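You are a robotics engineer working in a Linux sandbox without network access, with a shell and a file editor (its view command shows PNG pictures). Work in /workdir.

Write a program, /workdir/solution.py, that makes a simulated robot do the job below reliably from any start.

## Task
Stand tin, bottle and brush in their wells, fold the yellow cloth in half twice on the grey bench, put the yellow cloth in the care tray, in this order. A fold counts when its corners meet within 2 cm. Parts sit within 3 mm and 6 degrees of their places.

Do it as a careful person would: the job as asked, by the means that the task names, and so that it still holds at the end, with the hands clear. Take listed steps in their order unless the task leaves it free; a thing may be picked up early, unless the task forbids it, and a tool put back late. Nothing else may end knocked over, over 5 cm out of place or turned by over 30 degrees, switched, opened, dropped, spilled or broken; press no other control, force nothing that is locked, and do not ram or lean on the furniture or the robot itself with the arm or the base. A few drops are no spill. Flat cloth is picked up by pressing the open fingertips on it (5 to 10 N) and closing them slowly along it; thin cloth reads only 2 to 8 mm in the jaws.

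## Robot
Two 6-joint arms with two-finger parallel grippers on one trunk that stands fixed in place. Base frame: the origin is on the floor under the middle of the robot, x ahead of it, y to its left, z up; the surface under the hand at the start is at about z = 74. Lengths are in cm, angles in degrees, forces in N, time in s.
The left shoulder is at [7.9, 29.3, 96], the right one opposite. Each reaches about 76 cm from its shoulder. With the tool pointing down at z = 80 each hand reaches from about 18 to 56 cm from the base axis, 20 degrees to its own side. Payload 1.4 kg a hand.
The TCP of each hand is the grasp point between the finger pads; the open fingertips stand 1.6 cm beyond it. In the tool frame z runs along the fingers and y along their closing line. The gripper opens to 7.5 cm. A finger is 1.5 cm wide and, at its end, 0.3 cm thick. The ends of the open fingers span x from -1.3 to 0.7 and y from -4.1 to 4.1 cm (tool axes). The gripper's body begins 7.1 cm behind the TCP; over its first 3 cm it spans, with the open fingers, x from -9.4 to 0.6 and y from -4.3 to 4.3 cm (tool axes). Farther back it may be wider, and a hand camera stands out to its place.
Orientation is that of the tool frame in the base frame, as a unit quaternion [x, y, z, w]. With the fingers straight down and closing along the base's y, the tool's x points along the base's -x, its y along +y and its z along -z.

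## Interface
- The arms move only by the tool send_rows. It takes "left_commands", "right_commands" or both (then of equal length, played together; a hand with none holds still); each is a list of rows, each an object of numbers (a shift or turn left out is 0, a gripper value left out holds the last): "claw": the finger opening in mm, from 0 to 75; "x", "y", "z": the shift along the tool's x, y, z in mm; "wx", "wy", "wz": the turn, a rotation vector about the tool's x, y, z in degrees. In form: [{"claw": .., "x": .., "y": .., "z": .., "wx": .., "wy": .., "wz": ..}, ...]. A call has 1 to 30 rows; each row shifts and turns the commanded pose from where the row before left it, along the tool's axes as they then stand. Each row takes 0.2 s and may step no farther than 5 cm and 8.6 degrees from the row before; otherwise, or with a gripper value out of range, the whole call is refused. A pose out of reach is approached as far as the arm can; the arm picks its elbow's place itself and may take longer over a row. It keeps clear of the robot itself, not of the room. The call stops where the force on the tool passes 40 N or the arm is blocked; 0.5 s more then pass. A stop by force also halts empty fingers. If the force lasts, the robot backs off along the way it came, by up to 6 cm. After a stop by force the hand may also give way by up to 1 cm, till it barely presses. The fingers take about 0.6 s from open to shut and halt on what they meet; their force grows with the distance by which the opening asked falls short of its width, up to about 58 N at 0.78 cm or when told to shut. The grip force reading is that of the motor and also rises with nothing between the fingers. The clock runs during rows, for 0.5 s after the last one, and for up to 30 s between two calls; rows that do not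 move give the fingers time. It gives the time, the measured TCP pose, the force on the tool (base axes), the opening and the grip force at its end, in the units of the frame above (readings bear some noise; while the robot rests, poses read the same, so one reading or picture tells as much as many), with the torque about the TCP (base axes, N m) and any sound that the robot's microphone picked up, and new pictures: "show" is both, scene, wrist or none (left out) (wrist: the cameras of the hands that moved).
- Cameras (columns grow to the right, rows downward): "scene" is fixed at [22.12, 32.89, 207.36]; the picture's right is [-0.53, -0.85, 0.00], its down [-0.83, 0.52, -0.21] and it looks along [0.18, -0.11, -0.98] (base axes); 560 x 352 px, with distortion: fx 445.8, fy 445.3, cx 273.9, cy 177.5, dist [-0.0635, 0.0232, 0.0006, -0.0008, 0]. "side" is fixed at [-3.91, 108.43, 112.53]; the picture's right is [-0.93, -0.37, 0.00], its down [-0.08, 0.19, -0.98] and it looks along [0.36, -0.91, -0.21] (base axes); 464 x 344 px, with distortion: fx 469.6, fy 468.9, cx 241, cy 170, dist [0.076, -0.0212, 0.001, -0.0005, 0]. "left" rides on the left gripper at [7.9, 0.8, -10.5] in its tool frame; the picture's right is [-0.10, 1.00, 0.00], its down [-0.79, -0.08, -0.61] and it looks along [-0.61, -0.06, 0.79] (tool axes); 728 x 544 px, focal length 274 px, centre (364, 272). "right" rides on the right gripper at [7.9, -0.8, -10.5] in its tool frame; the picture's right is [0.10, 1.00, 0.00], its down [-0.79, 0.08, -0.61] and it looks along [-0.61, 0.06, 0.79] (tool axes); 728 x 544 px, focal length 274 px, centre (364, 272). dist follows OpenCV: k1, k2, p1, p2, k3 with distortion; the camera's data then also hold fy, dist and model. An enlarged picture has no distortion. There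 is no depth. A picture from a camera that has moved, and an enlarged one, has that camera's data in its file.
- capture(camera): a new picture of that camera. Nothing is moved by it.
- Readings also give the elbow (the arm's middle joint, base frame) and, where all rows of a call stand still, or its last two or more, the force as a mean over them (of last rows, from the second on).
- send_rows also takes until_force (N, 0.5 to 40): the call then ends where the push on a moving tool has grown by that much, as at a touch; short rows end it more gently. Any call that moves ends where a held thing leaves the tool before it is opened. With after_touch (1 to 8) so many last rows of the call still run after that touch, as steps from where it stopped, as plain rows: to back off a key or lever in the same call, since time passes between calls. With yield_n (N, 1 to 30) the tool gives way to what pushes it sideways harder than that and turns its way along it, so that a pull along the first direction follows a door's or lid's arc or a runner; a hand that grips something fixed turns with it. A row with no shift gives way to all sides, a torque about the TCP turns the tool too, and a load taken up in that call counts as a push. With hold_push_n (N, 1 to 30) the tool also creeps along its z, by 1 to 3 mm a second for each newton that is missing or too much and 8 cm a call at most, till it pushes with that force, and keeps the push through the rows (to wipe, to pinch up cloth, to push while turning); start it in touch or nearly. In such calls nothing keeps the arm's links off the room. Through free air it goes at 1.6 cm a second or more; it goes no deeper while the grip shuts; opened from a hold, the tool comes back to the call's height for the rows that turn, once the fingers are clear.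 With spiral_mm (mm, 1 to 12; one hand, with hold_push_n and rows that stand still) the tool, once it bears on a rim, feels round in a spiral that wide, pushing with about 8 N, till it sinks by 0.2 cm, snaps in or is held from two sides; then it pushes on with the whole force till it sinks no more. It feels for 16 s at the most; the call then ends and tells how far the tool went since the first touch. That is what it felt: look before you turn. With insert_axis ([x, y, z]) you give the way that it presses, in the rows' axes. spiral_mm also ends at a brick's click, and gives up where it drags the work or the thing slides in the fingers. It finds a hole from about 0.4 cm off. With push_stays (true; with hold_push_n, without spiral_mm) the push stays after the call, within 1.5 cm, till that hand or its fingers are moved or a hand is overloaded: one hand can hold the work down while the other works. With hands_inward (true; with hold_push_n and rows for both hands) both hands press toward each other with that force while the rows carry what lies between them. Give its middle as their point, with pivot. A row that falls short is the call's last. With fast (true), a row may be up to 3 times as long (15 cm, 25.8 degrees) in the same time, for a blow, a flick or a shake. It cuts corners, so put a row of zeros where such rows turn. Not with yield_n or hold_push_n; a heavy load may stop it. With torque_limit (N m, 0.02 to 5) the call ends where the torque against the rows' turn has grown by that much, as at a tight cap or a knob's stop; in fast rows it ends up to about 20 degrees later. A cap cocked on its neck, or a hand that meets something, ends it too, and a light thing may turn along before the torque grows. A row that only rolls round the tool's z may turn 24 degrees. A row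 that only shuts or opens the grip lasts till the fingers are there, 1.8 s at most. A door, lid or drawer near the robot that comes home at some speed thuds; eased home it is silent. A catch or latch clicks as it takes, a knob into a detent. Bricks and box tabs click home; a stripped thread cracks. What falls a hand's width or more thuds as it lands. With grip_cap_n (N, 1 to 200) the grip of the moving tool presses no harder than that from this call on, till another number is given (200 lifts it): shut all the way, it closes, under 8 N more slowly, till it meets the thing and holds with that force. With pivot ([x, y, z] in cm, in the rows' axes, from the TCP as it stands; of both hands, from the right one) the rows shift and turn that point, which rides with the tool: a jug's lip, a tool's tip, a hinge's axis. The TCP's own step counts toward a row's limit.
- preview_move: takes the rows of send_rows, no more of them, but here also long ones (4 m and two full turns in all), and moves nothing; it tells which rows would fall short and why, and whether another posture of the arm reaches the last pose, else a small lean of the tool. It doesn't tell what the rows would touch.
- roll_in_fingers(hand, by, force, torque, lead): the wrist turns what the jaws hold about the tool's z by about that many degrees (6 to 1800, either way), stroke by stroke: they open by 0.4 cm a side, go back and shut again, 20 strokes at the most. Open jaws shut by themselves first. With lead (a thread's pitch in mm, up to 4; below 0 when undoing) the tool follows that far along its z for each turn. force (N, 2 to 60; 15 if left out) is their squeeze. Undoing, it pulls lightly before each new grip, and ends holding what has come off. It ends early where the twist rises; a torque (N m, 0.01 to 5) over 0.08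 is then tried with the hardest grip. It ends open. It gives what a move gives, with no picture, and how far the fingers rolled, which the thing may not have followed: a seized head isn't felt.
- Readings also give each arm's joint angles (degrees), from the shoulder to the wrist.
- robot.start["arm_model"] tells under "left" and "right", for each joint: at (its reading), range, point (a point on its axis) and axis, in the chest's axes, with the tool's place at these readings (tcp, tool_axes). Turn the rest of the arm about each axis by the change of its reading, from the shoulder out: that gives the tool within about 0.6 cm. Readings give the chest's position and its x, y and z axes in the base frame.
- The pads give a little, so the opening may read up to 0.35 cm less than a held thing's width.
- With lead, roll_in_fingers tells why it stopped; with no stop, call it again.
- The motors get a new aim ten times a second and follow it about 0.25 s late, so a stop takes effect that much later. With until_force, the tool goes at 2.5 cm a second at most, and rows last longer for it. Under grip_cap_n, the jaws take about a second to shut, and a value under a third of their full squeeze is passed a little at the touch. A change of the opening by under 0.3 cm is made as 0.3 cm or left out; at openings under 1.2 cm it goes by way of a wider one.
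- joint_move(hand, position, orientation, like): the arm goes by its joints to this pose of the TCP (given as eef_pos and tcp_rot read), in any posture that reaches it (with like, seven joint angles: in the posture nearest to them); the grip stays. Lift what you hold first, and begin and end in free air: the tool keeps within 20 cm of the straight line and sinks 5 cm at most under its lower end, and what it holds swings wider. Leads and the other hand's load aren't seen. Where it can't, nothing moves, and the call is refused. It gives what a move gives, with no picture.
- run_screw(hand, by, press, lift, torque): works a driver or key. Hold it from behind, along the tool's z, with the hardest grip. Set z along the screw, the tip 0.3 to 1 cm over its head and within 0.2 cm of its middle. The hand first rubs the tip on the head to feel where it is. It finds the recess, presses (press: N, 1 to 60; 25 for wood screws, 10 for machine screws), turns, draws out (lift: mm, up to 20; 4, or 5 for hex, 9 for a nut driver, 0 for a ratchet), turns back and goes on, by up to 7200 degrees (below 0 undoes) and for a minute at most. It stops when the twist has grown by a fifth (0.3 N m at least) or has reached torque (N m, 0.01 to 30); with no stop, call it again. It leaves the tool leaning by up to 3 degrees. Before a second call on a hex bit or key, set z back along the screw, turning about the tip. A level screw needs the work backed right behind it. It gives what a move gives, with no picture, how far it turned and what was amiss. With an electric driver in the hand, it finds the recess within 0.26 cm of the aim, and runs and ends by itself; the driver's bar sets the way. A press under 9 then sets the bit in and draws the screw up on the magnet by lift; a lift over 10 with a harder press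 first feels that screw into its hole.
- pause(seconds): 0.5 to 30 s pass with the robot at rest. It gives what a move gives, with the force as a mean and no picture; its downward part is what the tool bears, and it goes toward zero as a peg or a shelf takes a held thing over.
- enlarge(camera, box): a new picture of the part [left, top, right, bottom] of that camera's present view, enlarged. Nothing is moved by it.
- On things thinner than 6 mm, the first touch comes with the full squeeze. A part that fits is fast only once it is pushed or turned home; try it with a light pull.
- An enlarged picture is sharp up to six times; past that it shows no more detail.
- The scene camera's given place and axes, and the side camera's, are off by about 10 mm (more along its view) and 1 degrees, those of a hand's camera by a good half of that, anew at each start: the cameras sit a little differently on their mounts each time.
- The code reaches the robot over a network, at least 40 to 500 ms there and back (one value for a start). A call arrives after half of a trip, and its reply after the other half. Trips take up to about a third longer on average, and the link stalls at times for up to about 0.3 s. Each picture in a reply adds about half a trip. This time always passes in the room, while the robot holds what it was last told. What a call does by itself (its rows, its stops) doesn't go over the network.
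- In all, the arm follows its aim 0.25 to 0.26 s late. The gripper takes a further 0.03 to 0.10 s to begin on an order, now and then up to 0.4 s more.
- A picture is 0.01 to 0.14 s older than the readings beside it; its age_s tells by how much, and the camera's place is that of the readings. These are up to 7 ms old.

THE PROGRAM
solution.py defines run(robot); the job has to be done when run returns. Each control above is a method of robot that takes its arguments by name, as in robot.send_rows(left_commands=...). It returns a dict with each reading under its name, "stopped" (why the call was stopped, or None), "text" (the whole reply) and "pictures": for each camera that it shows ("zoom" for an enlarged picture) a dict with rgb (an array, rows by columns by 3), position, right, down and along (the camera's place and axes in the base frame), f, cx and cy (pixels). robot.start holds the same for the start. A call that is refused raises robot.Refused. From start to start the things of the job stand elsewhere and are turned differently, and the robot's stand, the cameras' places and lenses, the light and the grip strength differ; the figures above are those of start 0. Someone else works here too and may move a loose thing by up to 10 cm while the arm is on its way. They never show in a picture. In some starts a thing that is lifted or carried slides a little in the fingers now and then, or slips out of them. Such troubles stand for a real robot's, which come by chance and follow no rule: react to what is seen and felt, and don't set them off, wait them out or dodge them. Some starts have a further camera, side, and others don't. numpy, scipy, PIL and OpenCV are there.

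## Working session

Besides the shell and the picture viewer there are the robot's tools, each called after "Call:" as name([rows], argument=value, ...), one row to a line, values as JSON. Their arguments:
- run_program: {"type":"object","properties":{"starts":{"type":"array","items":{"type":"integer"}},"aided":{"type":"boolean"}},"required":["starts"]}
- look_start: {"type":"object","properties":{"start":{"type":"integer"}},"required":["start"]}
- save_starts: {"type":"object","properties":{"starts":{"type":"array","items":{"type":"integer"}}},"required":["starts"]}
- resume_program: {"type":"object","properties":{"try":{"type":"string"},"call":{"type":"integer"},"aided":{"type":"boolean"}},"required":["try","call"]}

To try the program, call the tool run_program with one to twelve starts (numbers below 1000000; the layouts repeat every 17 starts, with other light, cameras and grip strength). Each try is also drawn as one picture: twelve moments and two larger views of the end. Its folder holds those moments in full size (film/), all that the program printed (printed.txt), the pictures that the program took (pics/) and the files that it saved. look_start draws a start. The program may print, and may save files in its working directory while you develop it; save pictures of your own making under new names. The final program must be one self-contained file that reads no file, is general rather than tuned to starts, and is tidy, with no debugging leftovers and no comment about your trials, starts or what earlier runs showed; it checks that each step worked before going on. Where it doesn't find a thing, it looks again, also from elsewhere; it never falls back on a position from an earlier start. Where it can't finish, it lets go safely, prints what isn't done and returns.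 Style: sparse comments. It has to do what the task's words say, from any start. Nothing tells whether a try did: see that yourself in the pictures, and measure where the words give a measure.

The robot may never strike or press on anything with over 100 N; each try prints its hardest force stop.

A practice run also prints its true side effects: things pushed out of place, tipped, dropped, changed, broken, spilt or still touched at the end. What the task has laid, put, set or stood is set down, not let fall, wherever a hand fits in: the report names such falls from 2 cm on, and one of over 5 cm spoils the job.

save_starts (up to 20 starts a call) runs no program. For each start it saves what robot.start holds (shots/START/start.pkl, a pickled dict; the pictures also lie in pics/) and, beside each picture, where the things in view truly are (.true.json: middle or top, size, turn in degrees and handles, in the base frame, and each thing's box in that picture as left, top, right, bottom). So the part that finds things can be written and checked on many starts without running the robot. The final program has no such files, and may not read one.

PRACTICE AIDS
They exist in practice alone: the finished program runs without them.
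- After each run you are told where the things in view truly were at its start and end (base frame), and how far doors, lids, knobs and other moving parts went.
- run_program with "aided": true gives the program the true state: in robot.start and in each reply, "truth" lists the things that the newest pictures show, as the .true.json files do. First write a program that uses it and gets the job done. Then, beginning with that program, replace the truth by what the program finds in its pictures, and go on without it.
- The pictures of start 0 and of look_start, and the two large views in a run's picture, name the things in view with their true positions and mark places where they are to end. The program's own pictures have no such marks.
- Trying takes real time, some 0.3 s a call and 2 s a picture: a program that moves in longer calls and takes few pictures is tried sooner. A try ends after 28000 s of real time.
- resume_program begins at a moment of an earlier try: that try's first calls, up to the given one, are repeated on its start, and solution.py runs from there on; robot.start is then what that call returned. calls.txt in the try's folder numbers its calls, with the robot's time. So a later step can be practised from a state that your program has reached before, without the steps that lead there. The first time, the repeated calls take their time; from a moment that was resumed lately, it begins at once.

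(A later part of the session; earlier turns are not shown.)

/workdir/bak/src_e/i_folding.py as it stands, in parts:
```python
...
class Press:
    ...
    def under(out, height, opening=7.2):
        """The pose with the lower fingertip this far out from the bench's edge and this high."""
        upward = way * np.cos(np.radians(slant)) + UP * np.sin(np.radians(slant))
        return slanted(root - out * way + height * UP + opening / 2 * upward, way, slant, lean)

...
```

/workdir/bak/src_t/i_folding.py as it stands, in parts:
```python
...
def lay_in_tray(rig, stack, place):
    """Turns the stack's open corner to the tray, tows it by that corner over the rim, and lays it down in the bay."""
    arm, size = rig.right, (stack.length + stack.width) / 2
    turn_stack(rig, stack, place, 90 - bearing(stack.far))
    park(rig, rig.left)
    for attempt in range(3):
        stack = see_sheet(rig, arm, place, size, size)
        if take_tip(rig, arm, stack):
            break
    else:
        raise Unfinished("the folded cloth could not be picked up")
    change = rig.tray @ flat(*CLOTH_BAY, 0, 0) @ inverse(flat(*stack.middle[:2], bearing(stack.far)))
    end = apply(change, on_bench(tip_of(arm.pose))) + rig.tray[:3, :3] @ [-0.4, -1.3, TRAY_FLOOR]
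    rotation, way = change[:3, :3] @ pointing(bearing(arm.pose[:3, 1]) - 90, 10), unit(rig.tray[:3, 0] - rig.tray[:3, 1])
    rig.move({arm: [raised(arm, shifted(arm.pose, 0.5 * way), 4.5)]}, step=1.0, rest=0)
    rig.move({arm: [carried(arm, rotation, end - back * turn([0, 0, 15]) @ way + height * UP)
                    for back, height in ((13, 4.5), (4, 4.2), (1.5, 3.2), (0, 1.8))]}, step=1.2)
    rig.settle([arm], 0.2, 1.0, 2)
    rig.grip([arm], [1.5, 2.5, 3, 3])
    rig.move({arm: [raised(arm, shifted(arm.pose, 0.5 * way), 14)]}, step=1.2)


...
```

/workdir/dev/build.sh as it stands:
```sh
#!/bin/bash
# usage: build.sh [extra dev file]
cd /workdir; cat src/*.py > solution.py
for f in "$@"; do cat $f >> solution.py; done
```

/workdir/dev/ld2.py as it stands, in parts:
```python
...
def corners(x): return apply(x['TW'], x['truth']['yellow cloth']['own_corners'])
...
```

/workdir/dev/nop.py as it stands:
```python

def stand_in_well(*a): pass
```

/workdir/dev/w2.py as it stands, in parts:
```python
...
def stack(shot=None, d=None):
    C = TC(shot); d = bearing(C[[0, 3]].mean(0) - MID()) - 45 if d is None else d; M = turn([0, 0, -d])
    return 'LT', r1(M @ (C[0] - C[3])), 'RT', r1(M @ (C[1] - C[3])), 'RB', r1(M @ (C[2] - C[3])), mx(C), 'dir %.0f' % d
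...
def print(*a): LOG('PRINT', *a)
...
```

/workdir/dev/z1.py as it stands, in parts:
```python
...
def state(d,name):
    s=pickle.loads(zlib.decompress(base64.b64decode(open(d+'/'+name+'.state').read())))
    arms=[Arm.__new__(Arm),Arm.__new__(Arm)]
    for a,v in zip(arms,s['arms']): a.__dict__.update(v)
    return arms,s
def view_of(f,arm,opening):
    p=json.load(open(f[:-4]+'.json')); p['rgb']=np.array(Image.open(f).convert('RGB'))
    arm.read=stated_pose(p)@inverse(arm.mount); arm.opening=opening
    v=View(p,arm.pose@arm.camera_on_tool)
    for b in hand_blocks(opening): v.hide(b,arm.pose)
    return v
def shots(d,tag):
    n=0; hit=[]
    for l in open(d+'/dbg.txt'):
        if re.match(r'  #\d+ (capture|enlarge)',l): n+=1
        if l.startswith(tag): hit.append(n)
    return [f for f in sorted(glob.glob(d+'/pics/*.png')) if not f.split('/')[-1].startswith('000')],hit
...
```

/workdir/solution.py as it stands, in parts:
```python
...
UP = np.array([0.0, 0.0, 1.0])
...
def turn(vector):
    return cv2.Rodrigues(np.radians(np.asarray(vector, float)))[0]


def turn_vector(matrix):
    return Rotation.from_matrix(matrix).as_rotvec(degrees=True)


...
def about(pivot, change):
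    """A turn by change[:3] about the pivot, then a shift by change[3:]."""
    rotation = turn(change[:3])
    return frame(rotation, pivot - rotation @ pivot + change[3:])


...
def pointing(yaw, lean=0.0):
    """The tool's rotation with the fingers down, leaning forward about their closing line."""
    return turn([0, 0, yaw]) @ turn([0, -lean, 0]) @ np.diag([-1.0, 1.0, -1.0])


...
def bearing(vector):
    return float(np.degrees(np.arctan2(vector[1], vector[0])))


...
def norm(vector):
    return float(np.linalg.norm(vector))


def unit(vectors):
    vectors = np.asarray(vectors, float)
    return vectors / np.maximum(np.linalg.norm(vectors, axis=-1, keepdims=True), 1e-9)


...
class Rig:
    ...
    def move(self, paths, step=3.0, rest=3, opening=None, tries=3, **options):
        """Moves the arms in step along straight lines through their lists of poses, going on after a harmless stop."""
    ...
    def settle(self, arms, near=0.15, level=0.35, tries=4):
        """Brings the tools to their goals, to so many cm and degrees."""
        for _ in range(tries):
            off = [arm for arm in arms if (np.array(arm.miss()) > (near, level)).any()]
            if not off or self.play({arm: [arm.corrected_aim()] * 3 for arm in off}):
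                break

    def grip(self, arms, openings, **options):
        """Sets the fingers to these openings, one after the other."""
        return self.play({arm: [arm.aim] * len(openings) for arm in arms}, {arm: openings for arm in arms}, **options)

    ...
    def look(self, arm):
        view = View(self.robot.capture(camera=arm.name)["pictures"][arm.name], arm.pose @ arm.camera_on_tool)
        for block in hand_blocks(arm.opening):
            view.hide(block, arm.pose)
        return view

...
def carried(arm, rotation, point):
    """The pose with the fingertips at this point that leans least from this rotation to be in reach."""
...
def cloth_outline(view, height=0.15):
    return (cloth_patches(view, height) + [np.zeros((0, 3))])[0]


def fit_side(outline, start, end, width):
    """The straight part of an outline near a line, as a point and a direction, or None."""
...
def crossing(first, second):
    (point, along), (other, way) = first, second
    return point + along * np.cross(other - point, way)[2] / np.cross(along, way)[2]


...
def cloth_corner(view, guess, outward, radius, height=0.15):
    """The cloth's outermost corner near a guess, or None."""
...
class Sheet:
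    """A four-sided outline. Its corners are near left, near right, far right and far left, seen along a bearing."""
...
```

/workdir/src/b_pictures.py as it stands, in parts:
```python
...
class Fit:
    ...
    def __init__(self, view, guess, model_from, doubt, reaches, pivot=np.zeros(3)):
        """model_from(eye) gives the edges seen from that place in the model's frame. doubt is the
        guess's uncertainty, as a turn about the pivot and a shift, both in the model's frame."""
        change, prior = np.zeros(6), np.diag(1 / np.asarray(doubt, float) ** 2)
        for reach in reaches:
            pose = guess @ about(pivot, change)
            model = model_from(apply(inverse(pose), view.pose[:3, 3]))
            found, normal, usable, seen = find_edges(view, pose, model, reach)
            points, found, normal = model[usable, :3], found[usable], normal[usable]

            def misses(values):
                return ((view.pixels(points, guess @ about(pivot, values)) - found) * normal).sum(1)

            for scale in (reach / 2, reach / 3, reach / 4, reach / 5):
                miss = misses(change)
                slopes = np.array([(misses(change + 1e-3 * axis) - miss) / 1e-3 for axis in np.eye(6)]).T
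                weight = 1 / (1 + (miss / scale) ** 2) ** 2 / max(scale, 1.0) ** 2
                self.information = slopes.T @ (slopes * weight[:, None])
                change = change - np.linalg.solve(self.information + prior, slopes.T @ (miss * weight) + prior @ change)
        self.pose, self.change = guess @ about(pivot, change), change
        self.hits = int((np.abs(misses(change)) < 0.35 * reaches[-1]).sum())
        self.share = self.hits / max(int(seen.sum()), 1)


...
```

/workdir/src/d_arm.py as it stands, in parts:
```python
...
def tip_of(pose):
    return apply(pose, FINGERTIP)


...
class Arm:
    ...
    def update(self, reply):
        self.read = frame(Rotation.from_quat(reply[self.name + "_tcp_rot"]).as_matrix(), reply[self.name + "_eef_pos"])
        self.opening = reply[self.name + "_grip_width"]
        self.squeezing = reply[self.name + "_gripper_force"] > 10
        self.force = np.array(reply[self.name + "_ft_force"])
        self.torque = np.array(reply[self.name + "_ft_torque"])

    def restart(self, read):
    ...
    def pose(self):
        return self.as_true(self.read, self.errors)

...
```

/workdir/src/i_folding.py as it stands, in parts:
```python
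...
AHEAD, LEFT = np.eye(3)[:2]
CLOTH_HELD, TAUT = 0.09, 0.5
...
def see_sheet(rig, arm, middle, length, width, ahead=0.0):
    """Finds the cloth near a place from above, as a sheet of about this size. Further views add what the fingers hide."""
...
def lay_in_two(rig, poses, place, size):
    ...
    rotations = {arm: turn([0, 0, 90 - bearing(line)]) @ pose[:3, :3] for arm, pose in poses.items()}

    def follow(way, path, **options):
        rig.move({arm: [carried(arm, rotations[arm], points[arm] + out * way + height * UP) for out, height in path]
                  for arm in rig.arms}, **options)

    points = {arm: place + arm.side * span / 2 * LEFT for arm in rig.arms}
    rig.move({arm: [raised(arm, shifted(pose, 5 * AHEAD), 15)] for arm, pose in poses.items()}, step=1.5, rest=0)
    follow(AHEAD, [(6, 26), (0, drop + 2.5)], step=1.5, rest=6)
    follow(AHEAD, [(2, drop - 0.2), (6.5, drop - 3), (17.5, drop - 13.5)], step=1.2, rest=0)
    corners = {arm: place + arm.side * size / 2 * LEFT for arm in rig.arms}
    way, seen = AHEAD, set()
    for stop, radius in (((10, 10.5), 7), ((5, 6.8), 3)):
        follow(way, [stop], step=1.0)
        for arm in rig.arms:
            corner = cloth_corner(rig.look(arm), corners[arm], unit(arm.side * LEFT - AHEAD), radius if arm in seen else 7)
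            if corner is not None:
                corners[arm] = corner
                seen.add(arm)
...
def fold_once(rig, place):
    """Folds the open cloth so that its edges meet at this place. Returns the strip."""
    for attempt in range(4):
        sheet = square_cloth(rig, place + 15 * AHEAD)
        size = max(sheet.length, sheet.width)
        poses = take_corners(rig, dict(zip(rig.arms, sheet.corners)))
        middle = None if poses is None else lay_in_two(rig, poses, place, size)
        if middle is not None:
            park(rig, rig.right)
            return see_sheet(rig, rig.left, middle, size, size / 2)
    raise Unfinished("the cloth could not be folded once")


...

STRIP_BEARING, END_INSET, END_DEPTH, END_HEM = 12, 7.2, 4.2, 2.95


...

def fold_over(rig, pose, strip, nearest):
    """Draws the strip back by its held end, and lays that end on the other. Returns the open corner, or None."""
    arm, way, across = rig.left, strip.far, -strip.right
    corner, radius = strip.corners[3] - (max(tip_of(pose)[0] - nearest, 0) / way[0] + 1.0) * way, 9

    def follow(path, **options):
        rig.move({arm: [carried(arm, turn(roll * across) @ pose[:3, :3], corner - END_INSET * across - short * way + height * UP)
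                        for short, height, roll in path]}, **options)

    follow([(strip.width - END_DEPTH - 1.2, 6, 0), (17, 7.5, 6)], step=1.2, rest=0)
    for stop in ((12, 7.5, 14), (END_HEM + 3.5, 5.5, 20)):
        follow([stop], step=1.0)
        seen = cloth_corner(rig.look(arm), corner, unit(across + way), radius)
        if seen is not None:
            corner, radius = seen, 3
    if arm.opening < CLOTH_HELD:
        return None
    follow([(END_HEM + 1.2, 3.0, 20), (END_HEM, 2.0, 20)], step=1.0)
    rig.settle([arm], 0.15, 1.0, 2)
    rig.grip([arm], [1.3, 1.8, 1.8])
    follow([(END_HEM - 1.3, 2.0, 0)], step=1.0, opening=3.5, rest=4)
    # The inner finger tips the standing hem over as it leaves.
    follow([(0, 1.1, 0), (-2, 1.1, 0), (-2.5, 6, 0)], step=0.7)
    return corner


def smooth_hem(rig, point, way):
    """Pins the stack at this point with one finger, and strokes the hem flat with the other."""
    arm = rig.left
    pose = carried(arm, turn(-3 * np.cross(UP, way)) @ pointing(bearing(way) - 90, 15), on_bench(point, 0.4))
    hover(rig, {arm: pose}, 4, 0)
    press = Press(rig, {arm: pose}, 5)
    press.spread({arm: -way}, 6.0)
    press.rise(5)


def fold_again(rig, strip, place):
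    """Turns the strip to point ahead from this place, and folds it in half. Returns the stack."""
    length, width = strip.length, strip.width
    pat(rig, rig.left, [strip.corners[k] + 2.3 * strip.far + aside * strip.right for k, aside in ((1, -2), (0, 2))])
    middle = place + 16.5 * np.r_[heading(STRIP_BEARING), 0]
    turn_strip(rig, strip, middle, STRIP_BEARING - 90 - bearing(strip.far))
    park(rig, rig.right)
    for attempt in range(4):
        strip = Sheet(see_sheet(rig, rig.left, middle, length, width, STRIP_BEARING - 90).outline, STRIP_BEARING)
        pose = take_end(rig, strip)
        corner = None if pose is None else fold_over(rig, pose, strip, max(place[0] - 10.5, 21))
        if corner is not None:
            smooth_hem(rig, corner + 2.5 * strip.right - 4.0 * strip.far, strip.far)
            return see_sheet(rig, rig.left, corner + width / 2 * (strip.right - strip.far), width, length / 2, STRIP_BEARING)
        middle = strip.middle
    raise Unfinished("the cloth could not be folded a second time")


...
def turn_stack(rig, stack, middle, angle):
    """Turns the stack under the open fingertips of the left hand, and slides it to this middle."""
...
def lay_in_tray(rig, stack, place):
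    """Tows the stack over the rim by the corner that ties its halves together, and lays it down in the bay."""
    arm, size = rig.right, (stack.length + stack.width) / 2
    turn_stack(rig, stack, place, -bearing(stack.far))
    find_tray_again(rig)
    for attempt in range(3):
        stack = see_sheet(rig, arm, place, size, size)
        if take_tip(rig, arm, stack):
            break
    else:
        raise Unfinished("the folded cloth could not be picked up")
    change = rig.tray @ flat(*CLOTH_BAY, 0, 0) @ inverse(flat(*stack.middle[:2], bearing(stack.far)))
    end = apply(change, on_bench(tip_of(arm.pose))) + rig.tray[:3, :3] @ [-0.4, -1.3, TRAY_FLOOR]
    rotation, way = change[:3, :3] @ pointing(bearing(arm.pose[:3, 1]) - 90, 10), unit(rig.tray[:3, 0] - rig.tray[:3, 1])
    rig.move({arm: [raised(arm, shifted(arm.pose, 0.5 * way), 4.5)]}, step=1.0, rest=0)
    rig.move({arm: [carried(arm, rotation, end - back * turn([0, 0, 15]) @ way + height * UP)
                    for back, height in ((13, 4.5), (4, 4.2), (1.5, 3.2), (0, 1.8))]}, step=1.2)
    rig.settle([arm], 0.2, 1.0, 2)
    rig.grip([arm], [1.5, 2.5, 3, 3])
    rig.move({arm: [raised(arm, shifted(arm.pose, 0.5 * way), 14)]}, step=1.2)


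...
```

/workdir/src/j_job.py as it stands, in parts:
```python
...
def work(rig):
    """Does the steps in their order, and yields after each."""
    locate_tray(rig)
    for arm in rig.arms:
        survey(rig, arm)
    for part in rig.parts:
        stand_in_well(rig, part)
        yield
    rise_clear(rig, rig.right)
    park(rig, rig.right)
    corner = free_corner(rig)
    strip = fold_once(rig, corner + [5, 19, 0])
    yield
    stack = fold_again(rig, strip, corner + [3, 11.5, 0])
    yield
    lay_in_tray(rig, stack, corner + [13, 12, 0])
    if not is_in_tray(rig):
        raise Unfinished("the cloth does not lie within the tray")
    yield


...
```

View /workdir/t.png

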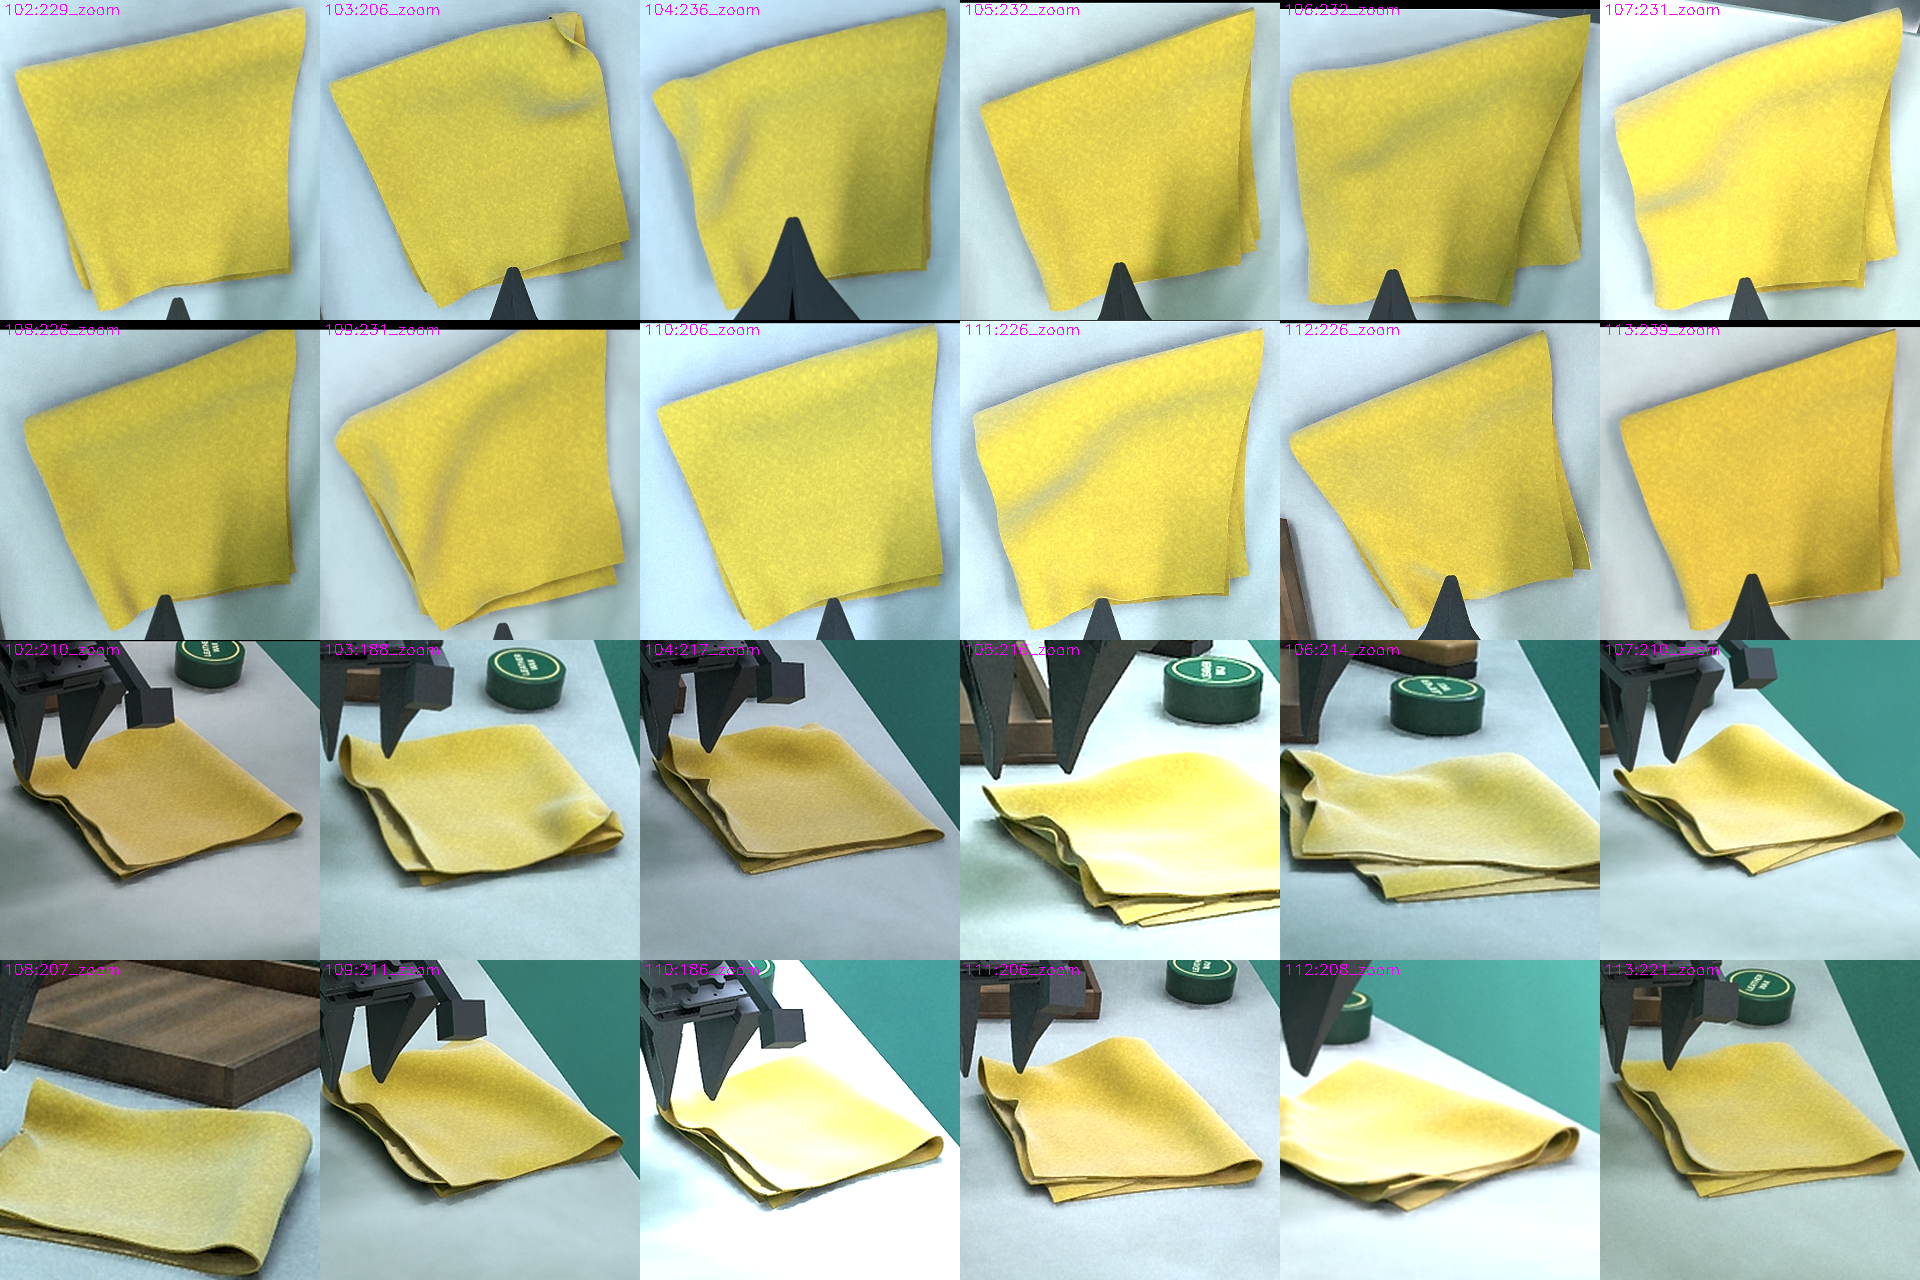

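```bash
cd /workdir; cp -r src bak/src_u; python3 - <<'EOF'
import re
p='src/i_folding.py'; s=open(p).read()
def rep(a,b):
    global s
    assert s.count(a)==1,(a,s.count(a)); s=s.replace(a,b)
rep('''    follow(AHEAD, [(6, 26), (0, drop + 2.5)], step=1.5, rest=6)
    follow(AHEAD, [(2, drop - 0.2), (6.5, drop - 3), (17.5, drop - 13.5)], step=1.2, rest=0)
''','''    follow(AHEAD, [(3.5, 26), (-5, drop + 2.8)], step=1.2, rest=10)
    # The lower edge is trailed along the bench at first, so that its corners cannot tuck under.
    follow(AHEAD, [(-3, drop + 0.8), (6.5, drop - 3), (17.5, drop - 13.5)], step=1.0, rest=0)
''')
rep('place + 15 * AHEAD','place + 12.5 * AHEAD')
a=s.index('def fold_over('); b=s.index('def smooth_hem(')
s=s[:a]+'''def far_end(view, corner, way, width):
    """The far left corner and the direction of the lying strip, or None. The corner itself need not be in view."""
    across = np.cross(UP, way)
    right = cloth_corner(view, corner - width * across, unit(way - across), 9)
    side = None if right is None else fit_side(cloth_outline(view), right + across, right + 14 * across, 3.5)
    if side is None:
        return None
    across, way = side[1], np.cross(side[1], UP)
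    corner = crossing(side, (right + width * across, way)) + 0.3 * way
    left = cloth_corner(view, corner, unit(way + across), 3)
    return corner if left is None else left, way


def fold_over(rig, pose, strip, nearest):
    """Draws the strip back by its held end, and lays that end on the other. Returns the open corner and its direction, or None."""
    arm, way = rig.left, strip.far
    corner = strip.corners[3] - (max(tip_of(pose)[0] - nearest, 0) / way[0] + 1.0) * way

    def follow(path, **options):
        across = np.cross(UP, way)
        rotation = turn([0, 0, bearing(way) - bearing(strip.far)]) @ pose[:3, :3]
        rig.move({arm: [carried(arm, turn(roll * across) @ rotation, corner - END_ASIDE * across - short * way + height * UP)
                        for short, height, roll in path]}, **options)

    follow([(strip.width - END_DEPTH - 1.2, 6, 0), (17, 7.5, 6)], step=1.2, rest=0)
    for stop in ((12, 7.5, 14), (END_HEM + 3.5, 5.5, 20)):
        follow([stop], step=1.0)
        # Seen from the side, the rounded crease makes the strip look wider.
        corner, way = far_end(rig.look(arm), corner, way, strip.width / 2 + 1.3) or (corner, way)
    if arm.opening < CLOTH_HELD:
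        return None
    follow([(END_HEM + 1.2, 3.0, 20), (END_HEM, 2.0, 20)], step=1.0)
    rig.settle([arm], 0.15, 1.0, 2)
    rig.grip([arm], [1.3, 1.8, 1.8])
    follow([(END_HEM - 1.3, 2.0, 0)], step=1.0, opening=3.5, rest=4)
    # The inner finger tips the standing hem over as it leaves.
    follow([(0, 1.1, 0), (-2, 1.1, 0), (-2.5, 6, 0)], step=0.7)
    return corner, way


'''+s[b:]
rep('STRIP_BEARING, END_INSET, END_DEPTH, END_HEM = 12, 7.2, 4.2, 2.95\n','''STRIP_BEARING = 12
# Where the strip's end is pinched, from its left corner, and where the fingers let it go, from the corner that it is to meet.
END_INSET, END_DEPTH = 7.2, 4.2
END_ASIDE, END_HEM = 6.7, 2.95
''')
rep('''        corner = None if pose is None else fold_over(rig, pose, strip, max(place[0] - 10.5, 21))
        if corner is not None:
            smooth_hem(rig, corner + 2.5 * strip.right - 4.0 * strip.far, strip.far)
            return see_sheet(rig, rig.left, corner + width / 2 * (strip.right - strip.far), width, length / 2, STRIP_BEARING)
''','''        laid = None if pose is None else fold_over(rig, pose, strip, max(place[0] - 10.5, 21))
        if laid is not None:
            corner, way = laid
            right = np.cross(way, UP)
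            smooth_hem(rig, corner + 2.5 * right - 4.0 * way, way)
            return see_sheet(rig, rig.left, corner + width / 2 * (right - way), width, length / 2, bearing(way))
''')
rep('by the corner that ties its halves together','by the corner in which its creases meet')
rep('turn_stack(rig, stack, place, -bearing(stack.far))','turn_stack(rig, stack, place, 90 - bearing(stack.far))')
open(p,'w').write(s)
p='src/j_job.py'; s=open(p).read()
rep('corner + [5, 19, 0]','corner + [7.5, 19, 0]')
open(p,'w').write(s)
p='src/d_arm.py'; s=open(p).read()
rep('''        self.torque = np.array(reply[self.name + "_ft_torque"])\n''','')
open(p,'w').write(s)
p='src/b_pictures.py'; s=open(p).read()
rep('self.pose, self.change = guess @ about(pivot, change), change','self.pose = guess @ about(pivot, change)')
open(p,'w').write(s)
EOF
grep -n "\.torque\|\.change" src/*.py dev/dbg.py dev/w2.py
diff <(awk '/^def lay_in_tray/,/^def is_in_tray/' src/i_folding.py) <(awk '/^def lay_in_tray/,/^def is_in_tray/' runs/073_start102/solution.py); grep -n "END_INSET," runs/073_start102/solution.py
cat > dev/z2.py <<'EOF'
from z1 import *
for d in sorted(glob.glob('runs/075_start*')):
    (L,R),s=state(d,'strip'); fs,hit=shots(d,'TAKE_END'); h=hit[-1]
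    _,ts=shots(d,'TURN_STRIP')
    sh=Sheet(cloth_outline(view_of(fs[ts[0]],L,0.0),0.4),12)
    place=s['extra']['place']; way=sh.far
    tipx=(sh.corners[0]+7.2*sh.right+2*way)[0]
    corner=sh.corners[3]-(max(tipx-max(place[0]-10.5,21),0)/way[0]+1)*way
    out=[corner[:2]]
    for f in fs[h:h+2]:
        r=far_end(view_of(f,L,0.4),corner,way,sh.width/2+1.3)
        if r: corner,way=r
        out+=[r is not None,corner[:2],round(bearing(way))]
    print(d[-3:],*out)
    # reach of the first fold
    P=place+[4.5,7.5,0]; res=[]
    for arm in (L,R):
        rot=pointing(-arm.side*90,15)
        for o,hh in ((3.5,26),(-5,29.4),(6.5,23.6),(17.5,13.1),(10,10.5),(0,3)):
            try: p=carried(arm,rot,P+arm.side*12.5*LEFT+o*AHEAD+hh*UP); res.append(round(norm(turn_vector(p[:3,:3]@rot.T))))
            except Unfinished: res.append('X')
    print('    ',P[:2],res)
    # in tray
    fs,hit=shots(d,'IS_IN')
EOF
PYTHONPATH=dev python3 dev/z2.py
```

```text
2c2
<     """Tows the stack over the rim by the corner in which its creases meet, and lays it down in the bay."""
---
>     """Turns the stack's open corner to the tray, tows it by that corner over the rim, and lays it down in the bay."""
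5c5
<     find_tray_again(rig)
---
>     park(rig, rig.left)
1797:STRIP_BEARING, END_INSET, END_DEPTH, END_HEM = 12, 7.2, 4.2, 2.95Traceback (most recent call last):
  File "/workdir/dev/z2.py", line 1, in <module>
    from z1 import *
  File "/workdir/dev/z1.py", line 4, in <module>
    src=''.join(open(f).read() for f in sorted(glob.glob('src/*.py'))); exec(src)
                                                                        ~~~~^^^^^
  File "<string>", line 9, in <module>
ModuleNotFoundError: No module named 'cv2'
```

```bash
cd /workdir; python3 dev/z2.py; dev/build.sh dev/dbg.py dev/w2.py dev/nop.py; python3 -m py_compile solution.py
```

```text
102 [45.5 26.9] True [44.6 27.2] 11 True [44.8 27.2] 11
     [33.5 23.8] [10, 20, 8, 2, 0, 0, 18, 15, 20, 27, 12, 0]
103 [48.2 17.3] True [48.4 18.3] 18 True [48.3 18.2] 19
     [39.7 14.6] [5, 8, 3, 5, 0, 0, 10, 8, 10, 20, 5, 0]
104 [45.7 19.5] True [44.6 21. ] 13 True [44.7 20.9] 13
     [36.1 16.5] [5, 15, 2, 0, 0, 0, 8, 7, 10, 15, 3, 0]
105 [47.6 17.2] True [46.  19.4] 16 True [46.  19.3] 16
     [38.2 14.7] [5, 8, 3, 3, 0, 0, 12, 10, 13, 22, 8, 0]
106 [48.3 14.8] True [43.9 18.4] 23 True [44.1 18.5] 21
     [38.8 12. ] [10, 12, 8, 8, 0, 0, 10, 8, 10, 18, 3, 0]
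107 [48.4 18.1] True [45.9 19.4] 20 True [45.8 19.5] 20
     [39.7 16. ] [5, 10, 5, 5, 0, 0, 8, 5, 8, 18, 2, 0]
108 [45.  24.4] True [44.5 25.3] 14 True [44.7 24.5] 15
     [35.2 21.4] [8, 18, 2, 0, 0, 0, 15, 12, 18, 22, 10, 0]
109 [49.  15.4] True [47.7 15.7] 21 True [47.7 15.6] 19
     [40.1 12. ] [10, 12, 8, 8, 0, 0, 8, 5, 8, 18, 3, 0]
110 [48.3 15.6] True [46.9 16.4] 19 True [47.6 16.3] 16
     [38.7 12. ] [5, 10, 5, 5, 0, 0, 13, 10, 15, 23, 7, 0]
111 [45.4 14.8] True [43.8 16.5] 15 True [43.8 16.2] 15
     [33.5 12. ] [2, 10, 0, 0, 0, 0, 2, 3, 2, 8, 0, 0]
112 [44.8 21.2] True [44.  20.2] 19 True [43.9 20.2] 17
     [34.2 18.6] [2, 12, 0, 0, 0, 0, 5, 5, 8, 13, 0, 0]
113 [46.7 16. ] True [45.2 17.6] 14 True [45.1 17.4] 15
     [37.2 13.1] [8, 10, 5, 5, 0, 0, 12, 10, 12, 23, 8, 0]
```

Call:
run_program(starts=[102,103,104,105,106,107,108,109,110,111,112,113], aided=true)

```text
start 102: the program ran to its end; ended at 515 s after 286 calls; force stops 0; side effects: none; picture: runs/076_start102/film.png
truly, at the start (base frame, cm): green wax tin middle [28.4, 0.7, 75.2], turned -108.0 degrees; wooden polishing brush middle [29.3, -17.4, 75.4], turned 47.0 degrees; leather cream bottle middle [30.2, -25.4, 77.4], turned -87.0 degrees; yellow cloth middle [41.6, 27.6, 74.1], its own corners [[28.5, 45.5, 74.1], [23.9, 15.6, 74.1], [53.9, 10.4, 74.1], [58.4, 40.3, 74.1]], 100% lying open; grey bench top [63.8, 0.3, 74.0], turned -90.0 degrees; care tray top [47.5, -7.0, 74.6], turned -90.0 degrees; wooden care tray middle [47.5, -14.2, 75.2], turned -90.0 degrees
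truly, at the end (base frame, cm): green wax tin middle [28.4, 0.7, 75.2], turned -108.0 degrees; wooden polishing brush middle [29.3, -17.4, 75.4], turned 47.0 degrees; leather cream bottle middle [30.2, -25.4, 77.4], turned -87.0 degrees; yellow cloth middle [48.5, -6.3, 75.3], its own corners [[43.7, 2.9, 74.9], [43.5, 1.9, 75.4], [43.3, 1.7, 75.6], [43.5, 3.0, 74.7]], 25% lying open; grey bench top [63.8, 0.3, 74.0], turned -90.0 degrees; care tray top [47.5, -7.0, 74.6], turned -90.0 degrees; glue brush middle [4.2, 80.6, 76.3], turned -170.0 degrees; wooden care tray middle [47.5, -14.2, 75.2], turned -90.0 degrees

start 103: the program ran to its end; ended at 311 s after 238 calls; force stops 0; side effects: none; picture: runs/076_start103/film.png
truly, at the start (base frame, cm): green wax tin middle [38.7, -9.0, 75.2], turned -86.0 degrees; wooden polishing brush middle [40.3, -30.0, 75.4], turned 2.0 degrees; leather cream bottle middle [38.3, -39.3, 77.4], turned -66.0 degrees; yellow cloth middle [53.2, 15.3, 74.1], its own corners [[37.3, 30.7, 74.1], [37.8, 0.5, 74.1], [68.2, 0.4, 74.1], [67.6, 30.7, 74.1]], 100% lying open; grey bench top [73.7, -9.7, 74.0], turned -90.0 degrees; care tray top [57.5, -17.0, 74.6], turned -90.0 degrees
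truly, at the end (base frame, cm): green wax tin middle [38.7, -9.0, 75.2], turned -86.0 degrees; wooden polishing brush middle [40.3, -30.0, 75.4], turned 2.0 degrees; leather cream bottle middle [38.3, -39.3, 77.4], turned -66.0 degrees; yellow cloth middle [56.2, -17.9, 75.1], its own corners [[47.7, -12.3, 75.7], [48.6, -10.7, 75.7], [48.4, -12.4, 75.6], [48.1, -12.3, 74.7]], 27% lying open; grey bench top [73.7, -9.7, 74.0], turned -90.0 degrees; care tray top [57.5, -17.0, 74.6], turned -90.0 degrees; glue brush middle [14.2, 70.6, 76.3], turned -170.0 degrees; crusted glue pot middle [-8.1, 79.6, 81.3], turned 180.0 degrees; glue-caked board middle [-8.3, 79.6, 77.0], turned -179.0 degrees; wooden care tray middle [57.5, -24.2, 75.2], turned -90.0 degrees

start 104: the program ran to its end; ended at 491 s after 261 calls; force stops 0; side effects: none; picture: runs/076_start104/film.png
truly, at the start (base frame, cm): green wax tin middle [35.9, -5.9, 75.2], turned -87.0 degrees; wooden polishing brush middle [34.9, -18.1, 75.4], turned 150.0 degrees; leather cream bottle middle [33.8, -34.1, 77.4], turned -108.0 degrees; yellow cloth middle [53.1, 21.5, 74.1], its own corners [[38.0, 37.8, 74.1], [36.9, 7.5, 74.1], [67.3, 5.8, 74.1], [68.4, 36.1, 74.1]], 100% lying open; grey bench top [68.7, -4.7, 74.0], turned -90.0 degrees; care tray top [52.5, -12.0, 74.6], turned -90.0 degrees; wooden care tray middle [52.5, -19.2, 75.2], turned -90.0 degrees
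truly, at the end (base frame, cm): green wax tin middle [35.9, -5.9, 75.2], turned -87.0 degrees; wooden polishing brush middle [34.9, -18.1, 75.4], turned 150.0 degrees; leather cream bottle middle [33.8, -34.1, 77.4], turned -108.0 degrees; yellow cloth middle [52.5, -12.5, 75.1], its own corners [[46.9, -3.6, 74.8], [45.3, -5.1, 75.7], [45.5, -6.4, 75.6], [46.2, -4.1, 74.7]], 27% lying open; grey bench top [68.7, -4.7, 74.0], turned -90.0 degrees; care tray top [52.5, -12.0, 74.6], turned -90.0 degrees; glue brush middle [9.2, 75.6, 76.3], turned -170.0 degrees; white charger middle [22.7, 86.8, 86.6], turned -90.0 degrees; wooden care tray middle [52.5, -19.2, 75.2], turned -90.0 degrees

start 105: the program ran to its end; ended at 436 s after 256 calls; force stops 0; side effects: none; picture: runs/076_start105/film.png
truly, at the start (base frame, cm): green wax tin middle [37.1, -15.5, 75.2], turned -101.0 degrees; wooden polishing brush middle [39.1, -28.6, 75.4], turned -126.0 degrees; leather cream bottle middle [42.6, -36.1, 77.4], turned -73.0 degrees; yellow cloth middle [54.0, 18.8, 74.1], its own corners [[37.0, 33.1, 74.1], [39.7, 2.9, 74.1], [70.0, 5.0, 74.1], [67.3, 35.2, 74.1]], 100% lying open; grey bench top [73.7, -9.7, 74.0], turned -90.0 degrees; care tray top [57.5, -17.0, 74.6], turned -90.0 degrees
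truly, at the end (base frame, cm): green wax tin middle [37.1, -15.5, 75.2], turned -101.0 degrees; wooden polishing brush middle [39.1, -28.6, 75.4], turned -126.0 degrees; leather cream bottle middle [42.6, -36.1, 77.4], turned -73.0 degrees; yellow cloth middle [57.3, -16.8, 75.2], its own corners [[48.9, -10.8, 74.9], [49.6, -10.3, 75.5], [49.8, -10.9, 75.6], [48.8, -10.8, 74.7]], 26% lying open; grey bench top [73.7, -9.7, 74.0], turned -90.0 degrees; care tray top [57.5, -17.0, 74.6], turned -90.0 degrees; glue brush middle [14.2, 70.6, 76.3], turned -170.0 degrees; white charger middle [27.7, 81.8, 86.6], turned -90.0 degrees; glue-caked board middle [-8.3, 79.6, 77.0], turned -179.0 degrees; wooden care tray middle [57.5, -24.2, 75.2], turned -90.0 degrees

start 106: the program ran to its end; ended at 411 s after 269 calls; force stops 0; side effects: none; picture: runs/076_start106/film.png
truly, at the start (base frame, cm): green wax tin middle [39.8, -11.7, 75.2], turned -80.0 degrees; wooden polishing brush middle [40.3, -25.4, 75.4], turned -136.0 degrees; leather cream bottle middle [42.4, -36.7, 77.4], turned -73.0 degrees; yellow cloth middle [53.2, 19.4, 74.1], its own corners [[37.5, 35.1, 74.1], [37.6, 4.8, 74.1], [67.9, 4.3, 74.1], [67.9, 34.5, 74.1]], 100% lying open; grey bench top [73.7, -9.7, 74.0], turned -90.0 degrees; care tray top [57.5, -17.0, 74.6], turned -90.0 degrees
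truly, at the end (base frame, cm): green wax tin middle [39.8, -11.7, 75.2], turned -80.0 degrees; wooden polishing brush middle [40.3, -25.4, 75.4], turned -136.0 degrees; leather cream bottle middle [42.4, -36.7, 77.4], turned -73.0 degrees; yellow cloth middle [57.4, -16.7, 75.2], its own corners [[50.7, -9.3, 74.8], [50.3, -9.3, 75.4], [50.5, -9.5, 75.6], [50.4, -9.3, 74.7]], 26% lying open; grey bench top [73.7, -9.7, 74.0], turned -90.0 degrees; care tray top [57.5, -17.0, 74.6], turned -90.0 degrees; wooden care tray middle [57.5, -24.2, 75.2], turned -90.0 degrees

start 107: the program ran to its end; ended at 421 s after 261 calls; force stops 0; side effects: none; picture: runs/076_start107/film.png
truly, at the start (base frame, cm): green wax tin middle [39.3, -16.3, 75.2], turned -105.0 degrees; wooden polishing brush middle [40.0, -29.9, 75.4], turned 47.0 degrees; leather cream bottle middle [40.9, -39.4, 77.4], turned -84.0 degrees; yellow cloth middle [54.2, 11.4, 74.1], its own corners [[38.5, 27.0, 74.1], [38.6, -3.2, 74.1], [69.0, -3.7, 74.1], [68.9, 26.6, 74.1]], 100% lying open; grey bench top [73.7, -9.7, 74.0], turned -90.0 degrees; care tray top [57.5, -17.0, 74.6], turned -90.0 degrees
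truly, at the end (base frame, cm): green wax tin middle [39.3, -16.3, 75.2], turned -105.0 degrees; wooden polishing brush middle [40.0, -29.9, 75.4], turned 47.0 degrees; leather cream bottle middle [40.9, -39.4, 77.4], turned -84.0 degrees; yellow cloth middle [57.0, -16.6, 75.2], its own corners [[50.0, -9.5, 74.8], [49.6, -9.5, 75.5], [49.6, -9.9, 75.7], [49.9, -9.6, 74.7]], 26% lying open; grey bench top [73.7, -9.7, 74.0], turned -90.0 degrees; care tray top [57.5, -17.0, 74.6], turned -90.0 degrees; wooden care tray middle [57.5, -24.2, 75.2], turned -90.0 degrees

start 108: the program ran to its end; ended at 446 s after 296 calls; force stops 0; side effects: none; picture: runs/076_start108/film.png
truly, at the start (base frame, cm): green wax tin middle [35.3, -5.2, 75.2], turned -113.0 degrees; wooden polishing brush middle [34.1, -18.5, 75.4], turned -114.0 degrees; leather cream bottle middle [36.0, -28.0, 77.4], turned -86.0 degrees; yellow cloth middle [53.0, 25.0, 74.1], its own corners [[33.6, 35.8, 74.1], [42.0, 6.7, 74.1], [71.3, 14.5, 74.1], [63.0, 43.6, 74.1]], 100% lying open; grey bench top [68.8, 0.3, 74.0], turned -90.0 degrees; care tray top [52.5, -7.0, 74.6], turned -90.0 degrees; wooden care tray middle [52.5, -14.2, 75.2], turned -90.0 degrees
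truly, at the end (base frame, cm): green wax tin middle [35.3, -5.2, 75.2], turned -113.0 degrees; wooden polishing brush middle [34.1, -18.5, 75.4], turned -114.0 degrees; leather cream bottle middle [36.0, -28.0, 77.4], turned -86.0 degrees; yellow cloth middle [52.7, -7.9, 75.1], its own corners [[45.0, -1.6, 74.9], [44.5, -0.8, 75.7], [45.1, -1.9, 75.6], [45.1, -1.9, 74.7]], 27% lying open; grey bench top [68.8, 0.3, 74.0], turned -90.0 degrees; care tray top [52.5, -7.0, 74.6], turned -90.0 degrees; glue brush middle [9.2, 80.6, 76.3], turned -170.0 degrees; white charger middle [22.7, 91.8, 86.6], turned -90.0 degrees; wooden care tray middle [52.5, -14.2, 75.2], turned -90.0 degrees
truly, parts that move: brown mailer front wall turns from 90 (shut) to 0 (open) degrees: 0 at the start, 0 to 0 on the way, 0 at the end; brown mailer right front ear turns from 90 (shut) to 0 (open) degrees: -0 at the start, -0 to -0 on the way, -0 at the end; brown mailer left front ear turns from 90 (shut) to 0 (open) degrees: -0 at the start, -0 to -0 on the way, -0 at the end

start 109: the program ran to its end; ended at 359 s after 261 calls; force stops 0; side effects: none; picture: runs/076_start109/film.png
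truly, at the start (base frame, cm): green wax tin middle [39.6, -16.5, 75.2], turned -90.0 degrees; wooden polishing brush middle [39.1, -28.1, 75.4], turned 129.0 degrees; leather cream bottle middle [39.2, -36.9, 77.4], turned -101.0 degrees; yellow cloth middle [55.9, 14.1, 74.1], its own corners [[36.8, 25.4, 74.1], [44.4, -3.9, 74.1], [74.0, 3.2, 74.1], [66.4, 32.5, 74.1]], 100% lying open; grey bench top [73.7, -9.7, 74.0], turned -90.0 degrees; care tray top [57.5, -17.0, 74.6], turned -90.0 degrees; wooden care tray middle [57.5, -24.2, 75.2], turned -90.0 degrees
truly, at the end (base frame, cm): green wax tin middle [39.6, -16.5, 75.2], turned -90.0 degrees; wooden polishing brush middle [39.1, -28.1, 75.4], turned 129.0 degrees; leather cream bottle middle [39.2, -36.9, 77.4], turned -101.0 degrees; yellow cloth middle [57.0, -15.9, 75.1], its own corners [[49.3, -9.0, 74.8], [49.2, -9.7, 75.6], [49.4, -10.5, 75.7], [48.4, -9.3, 74.7]], 28% lying open; grey bench top [73.7, -9.7, 74.0], turned -90.0 degrees; care tray top [57.5, -17.0, 74.6], turned -90.0 degrees; glue brush middle [14.2, 70.6, 76.3], turned -170.0 degrees; white charger middle [27.7, 81.8, 86.6], turned -90.0 degrees; crusted glue pot middle [-8.1, 79.6, 81.3], turned 180.0 degrees; glue-caked board middle [-8.3, 79.6, 77.0], turned -179.0 degrees; wooden care tray middle [57.5, -24.2, 75.2], turned -90.0 degrees

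start 110: the program ran to its end; ended at 319 s after 243 calls; force stops 0; side effects: none; picture: runs/076_start110/film.png
truly, at the start (base frame, cm): green wax tin middle [38.9, -13.2, 75.2], turned -73.0 degrees; wooden polishing brush middle [37.7, -28.7, 75.4], turned -7.0 degrees; leather cream bottle middle [41.9, -38.1, 77.4], turned -104.0 degrees; yellow cloth middle [50.4, 15.3, 74.1], its own corners [[33.3, 29.5, 74.1], [36.2, -0.6, 74.1], [66.5, 1.6, 74.1], [63.7, 31.7, 74.1]], 100% lying open; grey bench top [73.7, -9.7, 74.0], turned -90.0 degrees; care tray top [57.5, -17.0, 74.6], turned -90.0 degrees; wooden care tray middle [57.5, -24.2, 75.2], turned -90.0 degrees
truly, at the end (base frame, cm): green wax tin middle [38.9, -13.2, 75.2], turned -73.0 degrees; wooden polishing brush middle [37.7, -28.7, 75.4], turned -7.0 degrees; leather cream bottle middle [41.9, -38.1, 77.4], turned -104.0 degrees; yellow cloth middle [58.9, -16.5, 75.1], its own corners [[53.2, -8.0, 74.9], [52.6, -8.2, 75.6], [52.7, -9.1, 75.6], [53.7, -7.7, 74.7]], 26% lying open; grey bench top [73.7, -9.7, 74.0], turned -90.0 degrees; care tray top [57.5, -17.0, 74.6], turned -90.0 degrees; glue brush middle [14.2, 70.6, 76.3], turned -170.0 degrees; white charger middle [27.7, 81.8, 86.6], turned -90.0 degrees; crusted glue pot middle [-8.1, 79.6, 81.3], turned 180.0 degrees; glue-caked board middle [-8.3, 79.6, 77.0], turned -179.0 degrees; wooden care tray middle [57.5, -24.2, 75.2], turned -90.0 degrees

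start 111: the program ran to its end; ended at 350 s after 251 calls; force stops 0; side effects: none; picture: runs/076_start111/film.png
truly, at the start (base frame, cm): green wax tin middle [27.8, -16.7, 75.2], turned -108.0 degrees; wooden polishing brush middle [30.3, -30.4, 75.4], turned 147.0 degrees; leather cream bottle middle [28.3, -40.7, 77.4], turned -88.0 degrees; yellow cloth middle [46.8, 11.5, 74.1], its own corners [[34.3, 29.8, 74.1], [28.7, 0.1, 74.1], [58.5, -6.1, 74.1], [64.0, 23.6, 74.1]], 100% lying open; grey bench top [63.7, -14.7, 74.0], turned -90.0 degrees; care tray top [47.5, -22.0, 74.6], turned -90.0 degrees; wooden care tray middle [47.5, -29.2, 75.2], turned -90.0 degrees
truly, at the end (base frame, cm): green wax tin middle [27.8, -16.7, 75.2], turned -108.0 degrees; wooden polishing brush middle [30.3, -30.4, 75.4], turned 147.0 degrees; leather cream bottle middle [28.3, -40.7, 77.4], turned -88.0 degrees; yellow cloth middle [46.8, -22.2, 75.0], its own corners [[40.2, -14.3, 74.9], [38.7, -15.2, 75.4], [39.0, -16.6, 75.6], [40.2, -14.9, 74.7]], 28% lying open; grey bench top [63.7, -14.7, 74.0], turned -90.0 degrees; care tray top [47.5, -22.0, 74.6], turned -90.0 degrees; white charger middle [17.7, 76.8, 86.6], turned -90.0 degrees; glue brush middle [4.2, 65.6, 76.3], turned -170.0 degrees; wooden care tray middle [47.5, -29.2, 75.2], turned -90.0 degrees; crusted glue pot middle [-18.1, 74.6, 81.3], turned 180.0 degrees; thread spool middle [15.4, 93.3, 79.6], turned 180.0 degrees; glue-caked board middle [-18.3, 74.6, 77.0], turned -179.0 degrees

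start 112: the program ran to its end; ended at 350 s after 260 calls; force stops 0; side effects: none; picture: runs/076_start112/film.png
truly, at the start (base frame, cm): green wax tin middle [32.2, -11.1, 75.2], turned -94.0 degrees; wooden polishing brush middle [33.9, -24.1, 75.4], turned 65.0 degrees; leather cream bottle middle [33.9, -32.2, 77.4], turned -118.0 degrees; yellow cloth middle [47.7, 21.5, 74.1], its own corners [[38.1, 41.4, 74.1], [28.2, 12.8, 74.1], [56.7, 2.4, 74.1], [66.6, 31.0, 74.1]], 100% lying open; grey bench top [68.7, -4.7, 74.0], turned -90.0 degrees; care tray top [52.5, -12.0, 74.6], turned -90.0 degrees; wooden care tray middle [52.5, -19.2, 75.2], turned -90.0 degrees
truly, at the end (base frame, cm): green wax tin middle [32.2, -11.1, 75.2], turned -94.0 degrees; wooden polishing brush middle [33.9, -24.1, 75.4], turned 65.0 degrees; leather cream bottle middle [33.9, -32.2, 77.4], turned -118.0 degrees; yellow cloth middle [52.6, -12.6, 75.1], its own corners [[46.4, -3.9, 74.9], [45.7, -5.3, 76.0], [46.0, -6.2, 75.8], [46.4, -4.3, 74.7]], 27% lying open; grey bench top [68.7, -4.7, 74.0], turned -90.0 degrees; care tray top [52.5, -12.0, 74.6], turned -90.0 degrees; white charger middle [22.7, 86.8, 86.6], turned -90.0 degrees; wooden care tray middle [52.5, -19.2, 75.2], turned -90.0 degrees

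start 113: the program ran to its end; ended at 486 s after 271 calls; force stops 0; side effects: none; picture: runs/076_start113/film.png
truly, at the start (base frame, cm): green wax tin middle [40.8, -14.8, 75.2], turned -110.0 degrees; wooden polishing brush middle [39.9, -28.7, 75.4], turned -38.0 degrees; leather cream bottle middle [39.5, -38.2, 77.4], turned -64.0 degrees; yellow cloth middle [56.2, 13.7, 74.1], its own corners [[39.7, 28.5, 74.1], [41.4, -1.7, 74.1], [71.8, -0.5, 74.1], [70.0, 29.7, 74.1]], 100% lying open; grey bench top [73.7, -9.7, 74.0], turned -90.0 degrees; care tray top [57.5, -17.0, 74.6], turned -90.0 degrees; wooden care tray middle [57.5, -24.2, 75.2], turned -90.0 degrees
truly, at the end (base frame, cm): green wax tin middle [40.8, -14.8, 75.2], turned -110.0 degrees; wooden polishing brush middle [39.9, -28.7, 75.4], turned -38.0 degrees; leather cream bottle middle [39.5, -38.2, 77.4], turned -64.0 degrees; yellow cloth middle [58.9, -17.0, 75.1], its own corners [[52.8, -8.6, 75.1], [52.1, -8.8, 76.1], [52.2, -10.7, 75.6], [53.0, -8.9, 74.7]], 26% lying open; grey bench top [73.7, -9.7, 74.0], turned -90.0 degrees; care tray top [57.5, -17.0, 74.6], turned -90.0 degrees; glue brush middle [14.2, 70.6, 76.3], turned -170.0 degrees; wooden care tray middle [57.5, -24.2, 75.2], turned -90.0 degrees
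```

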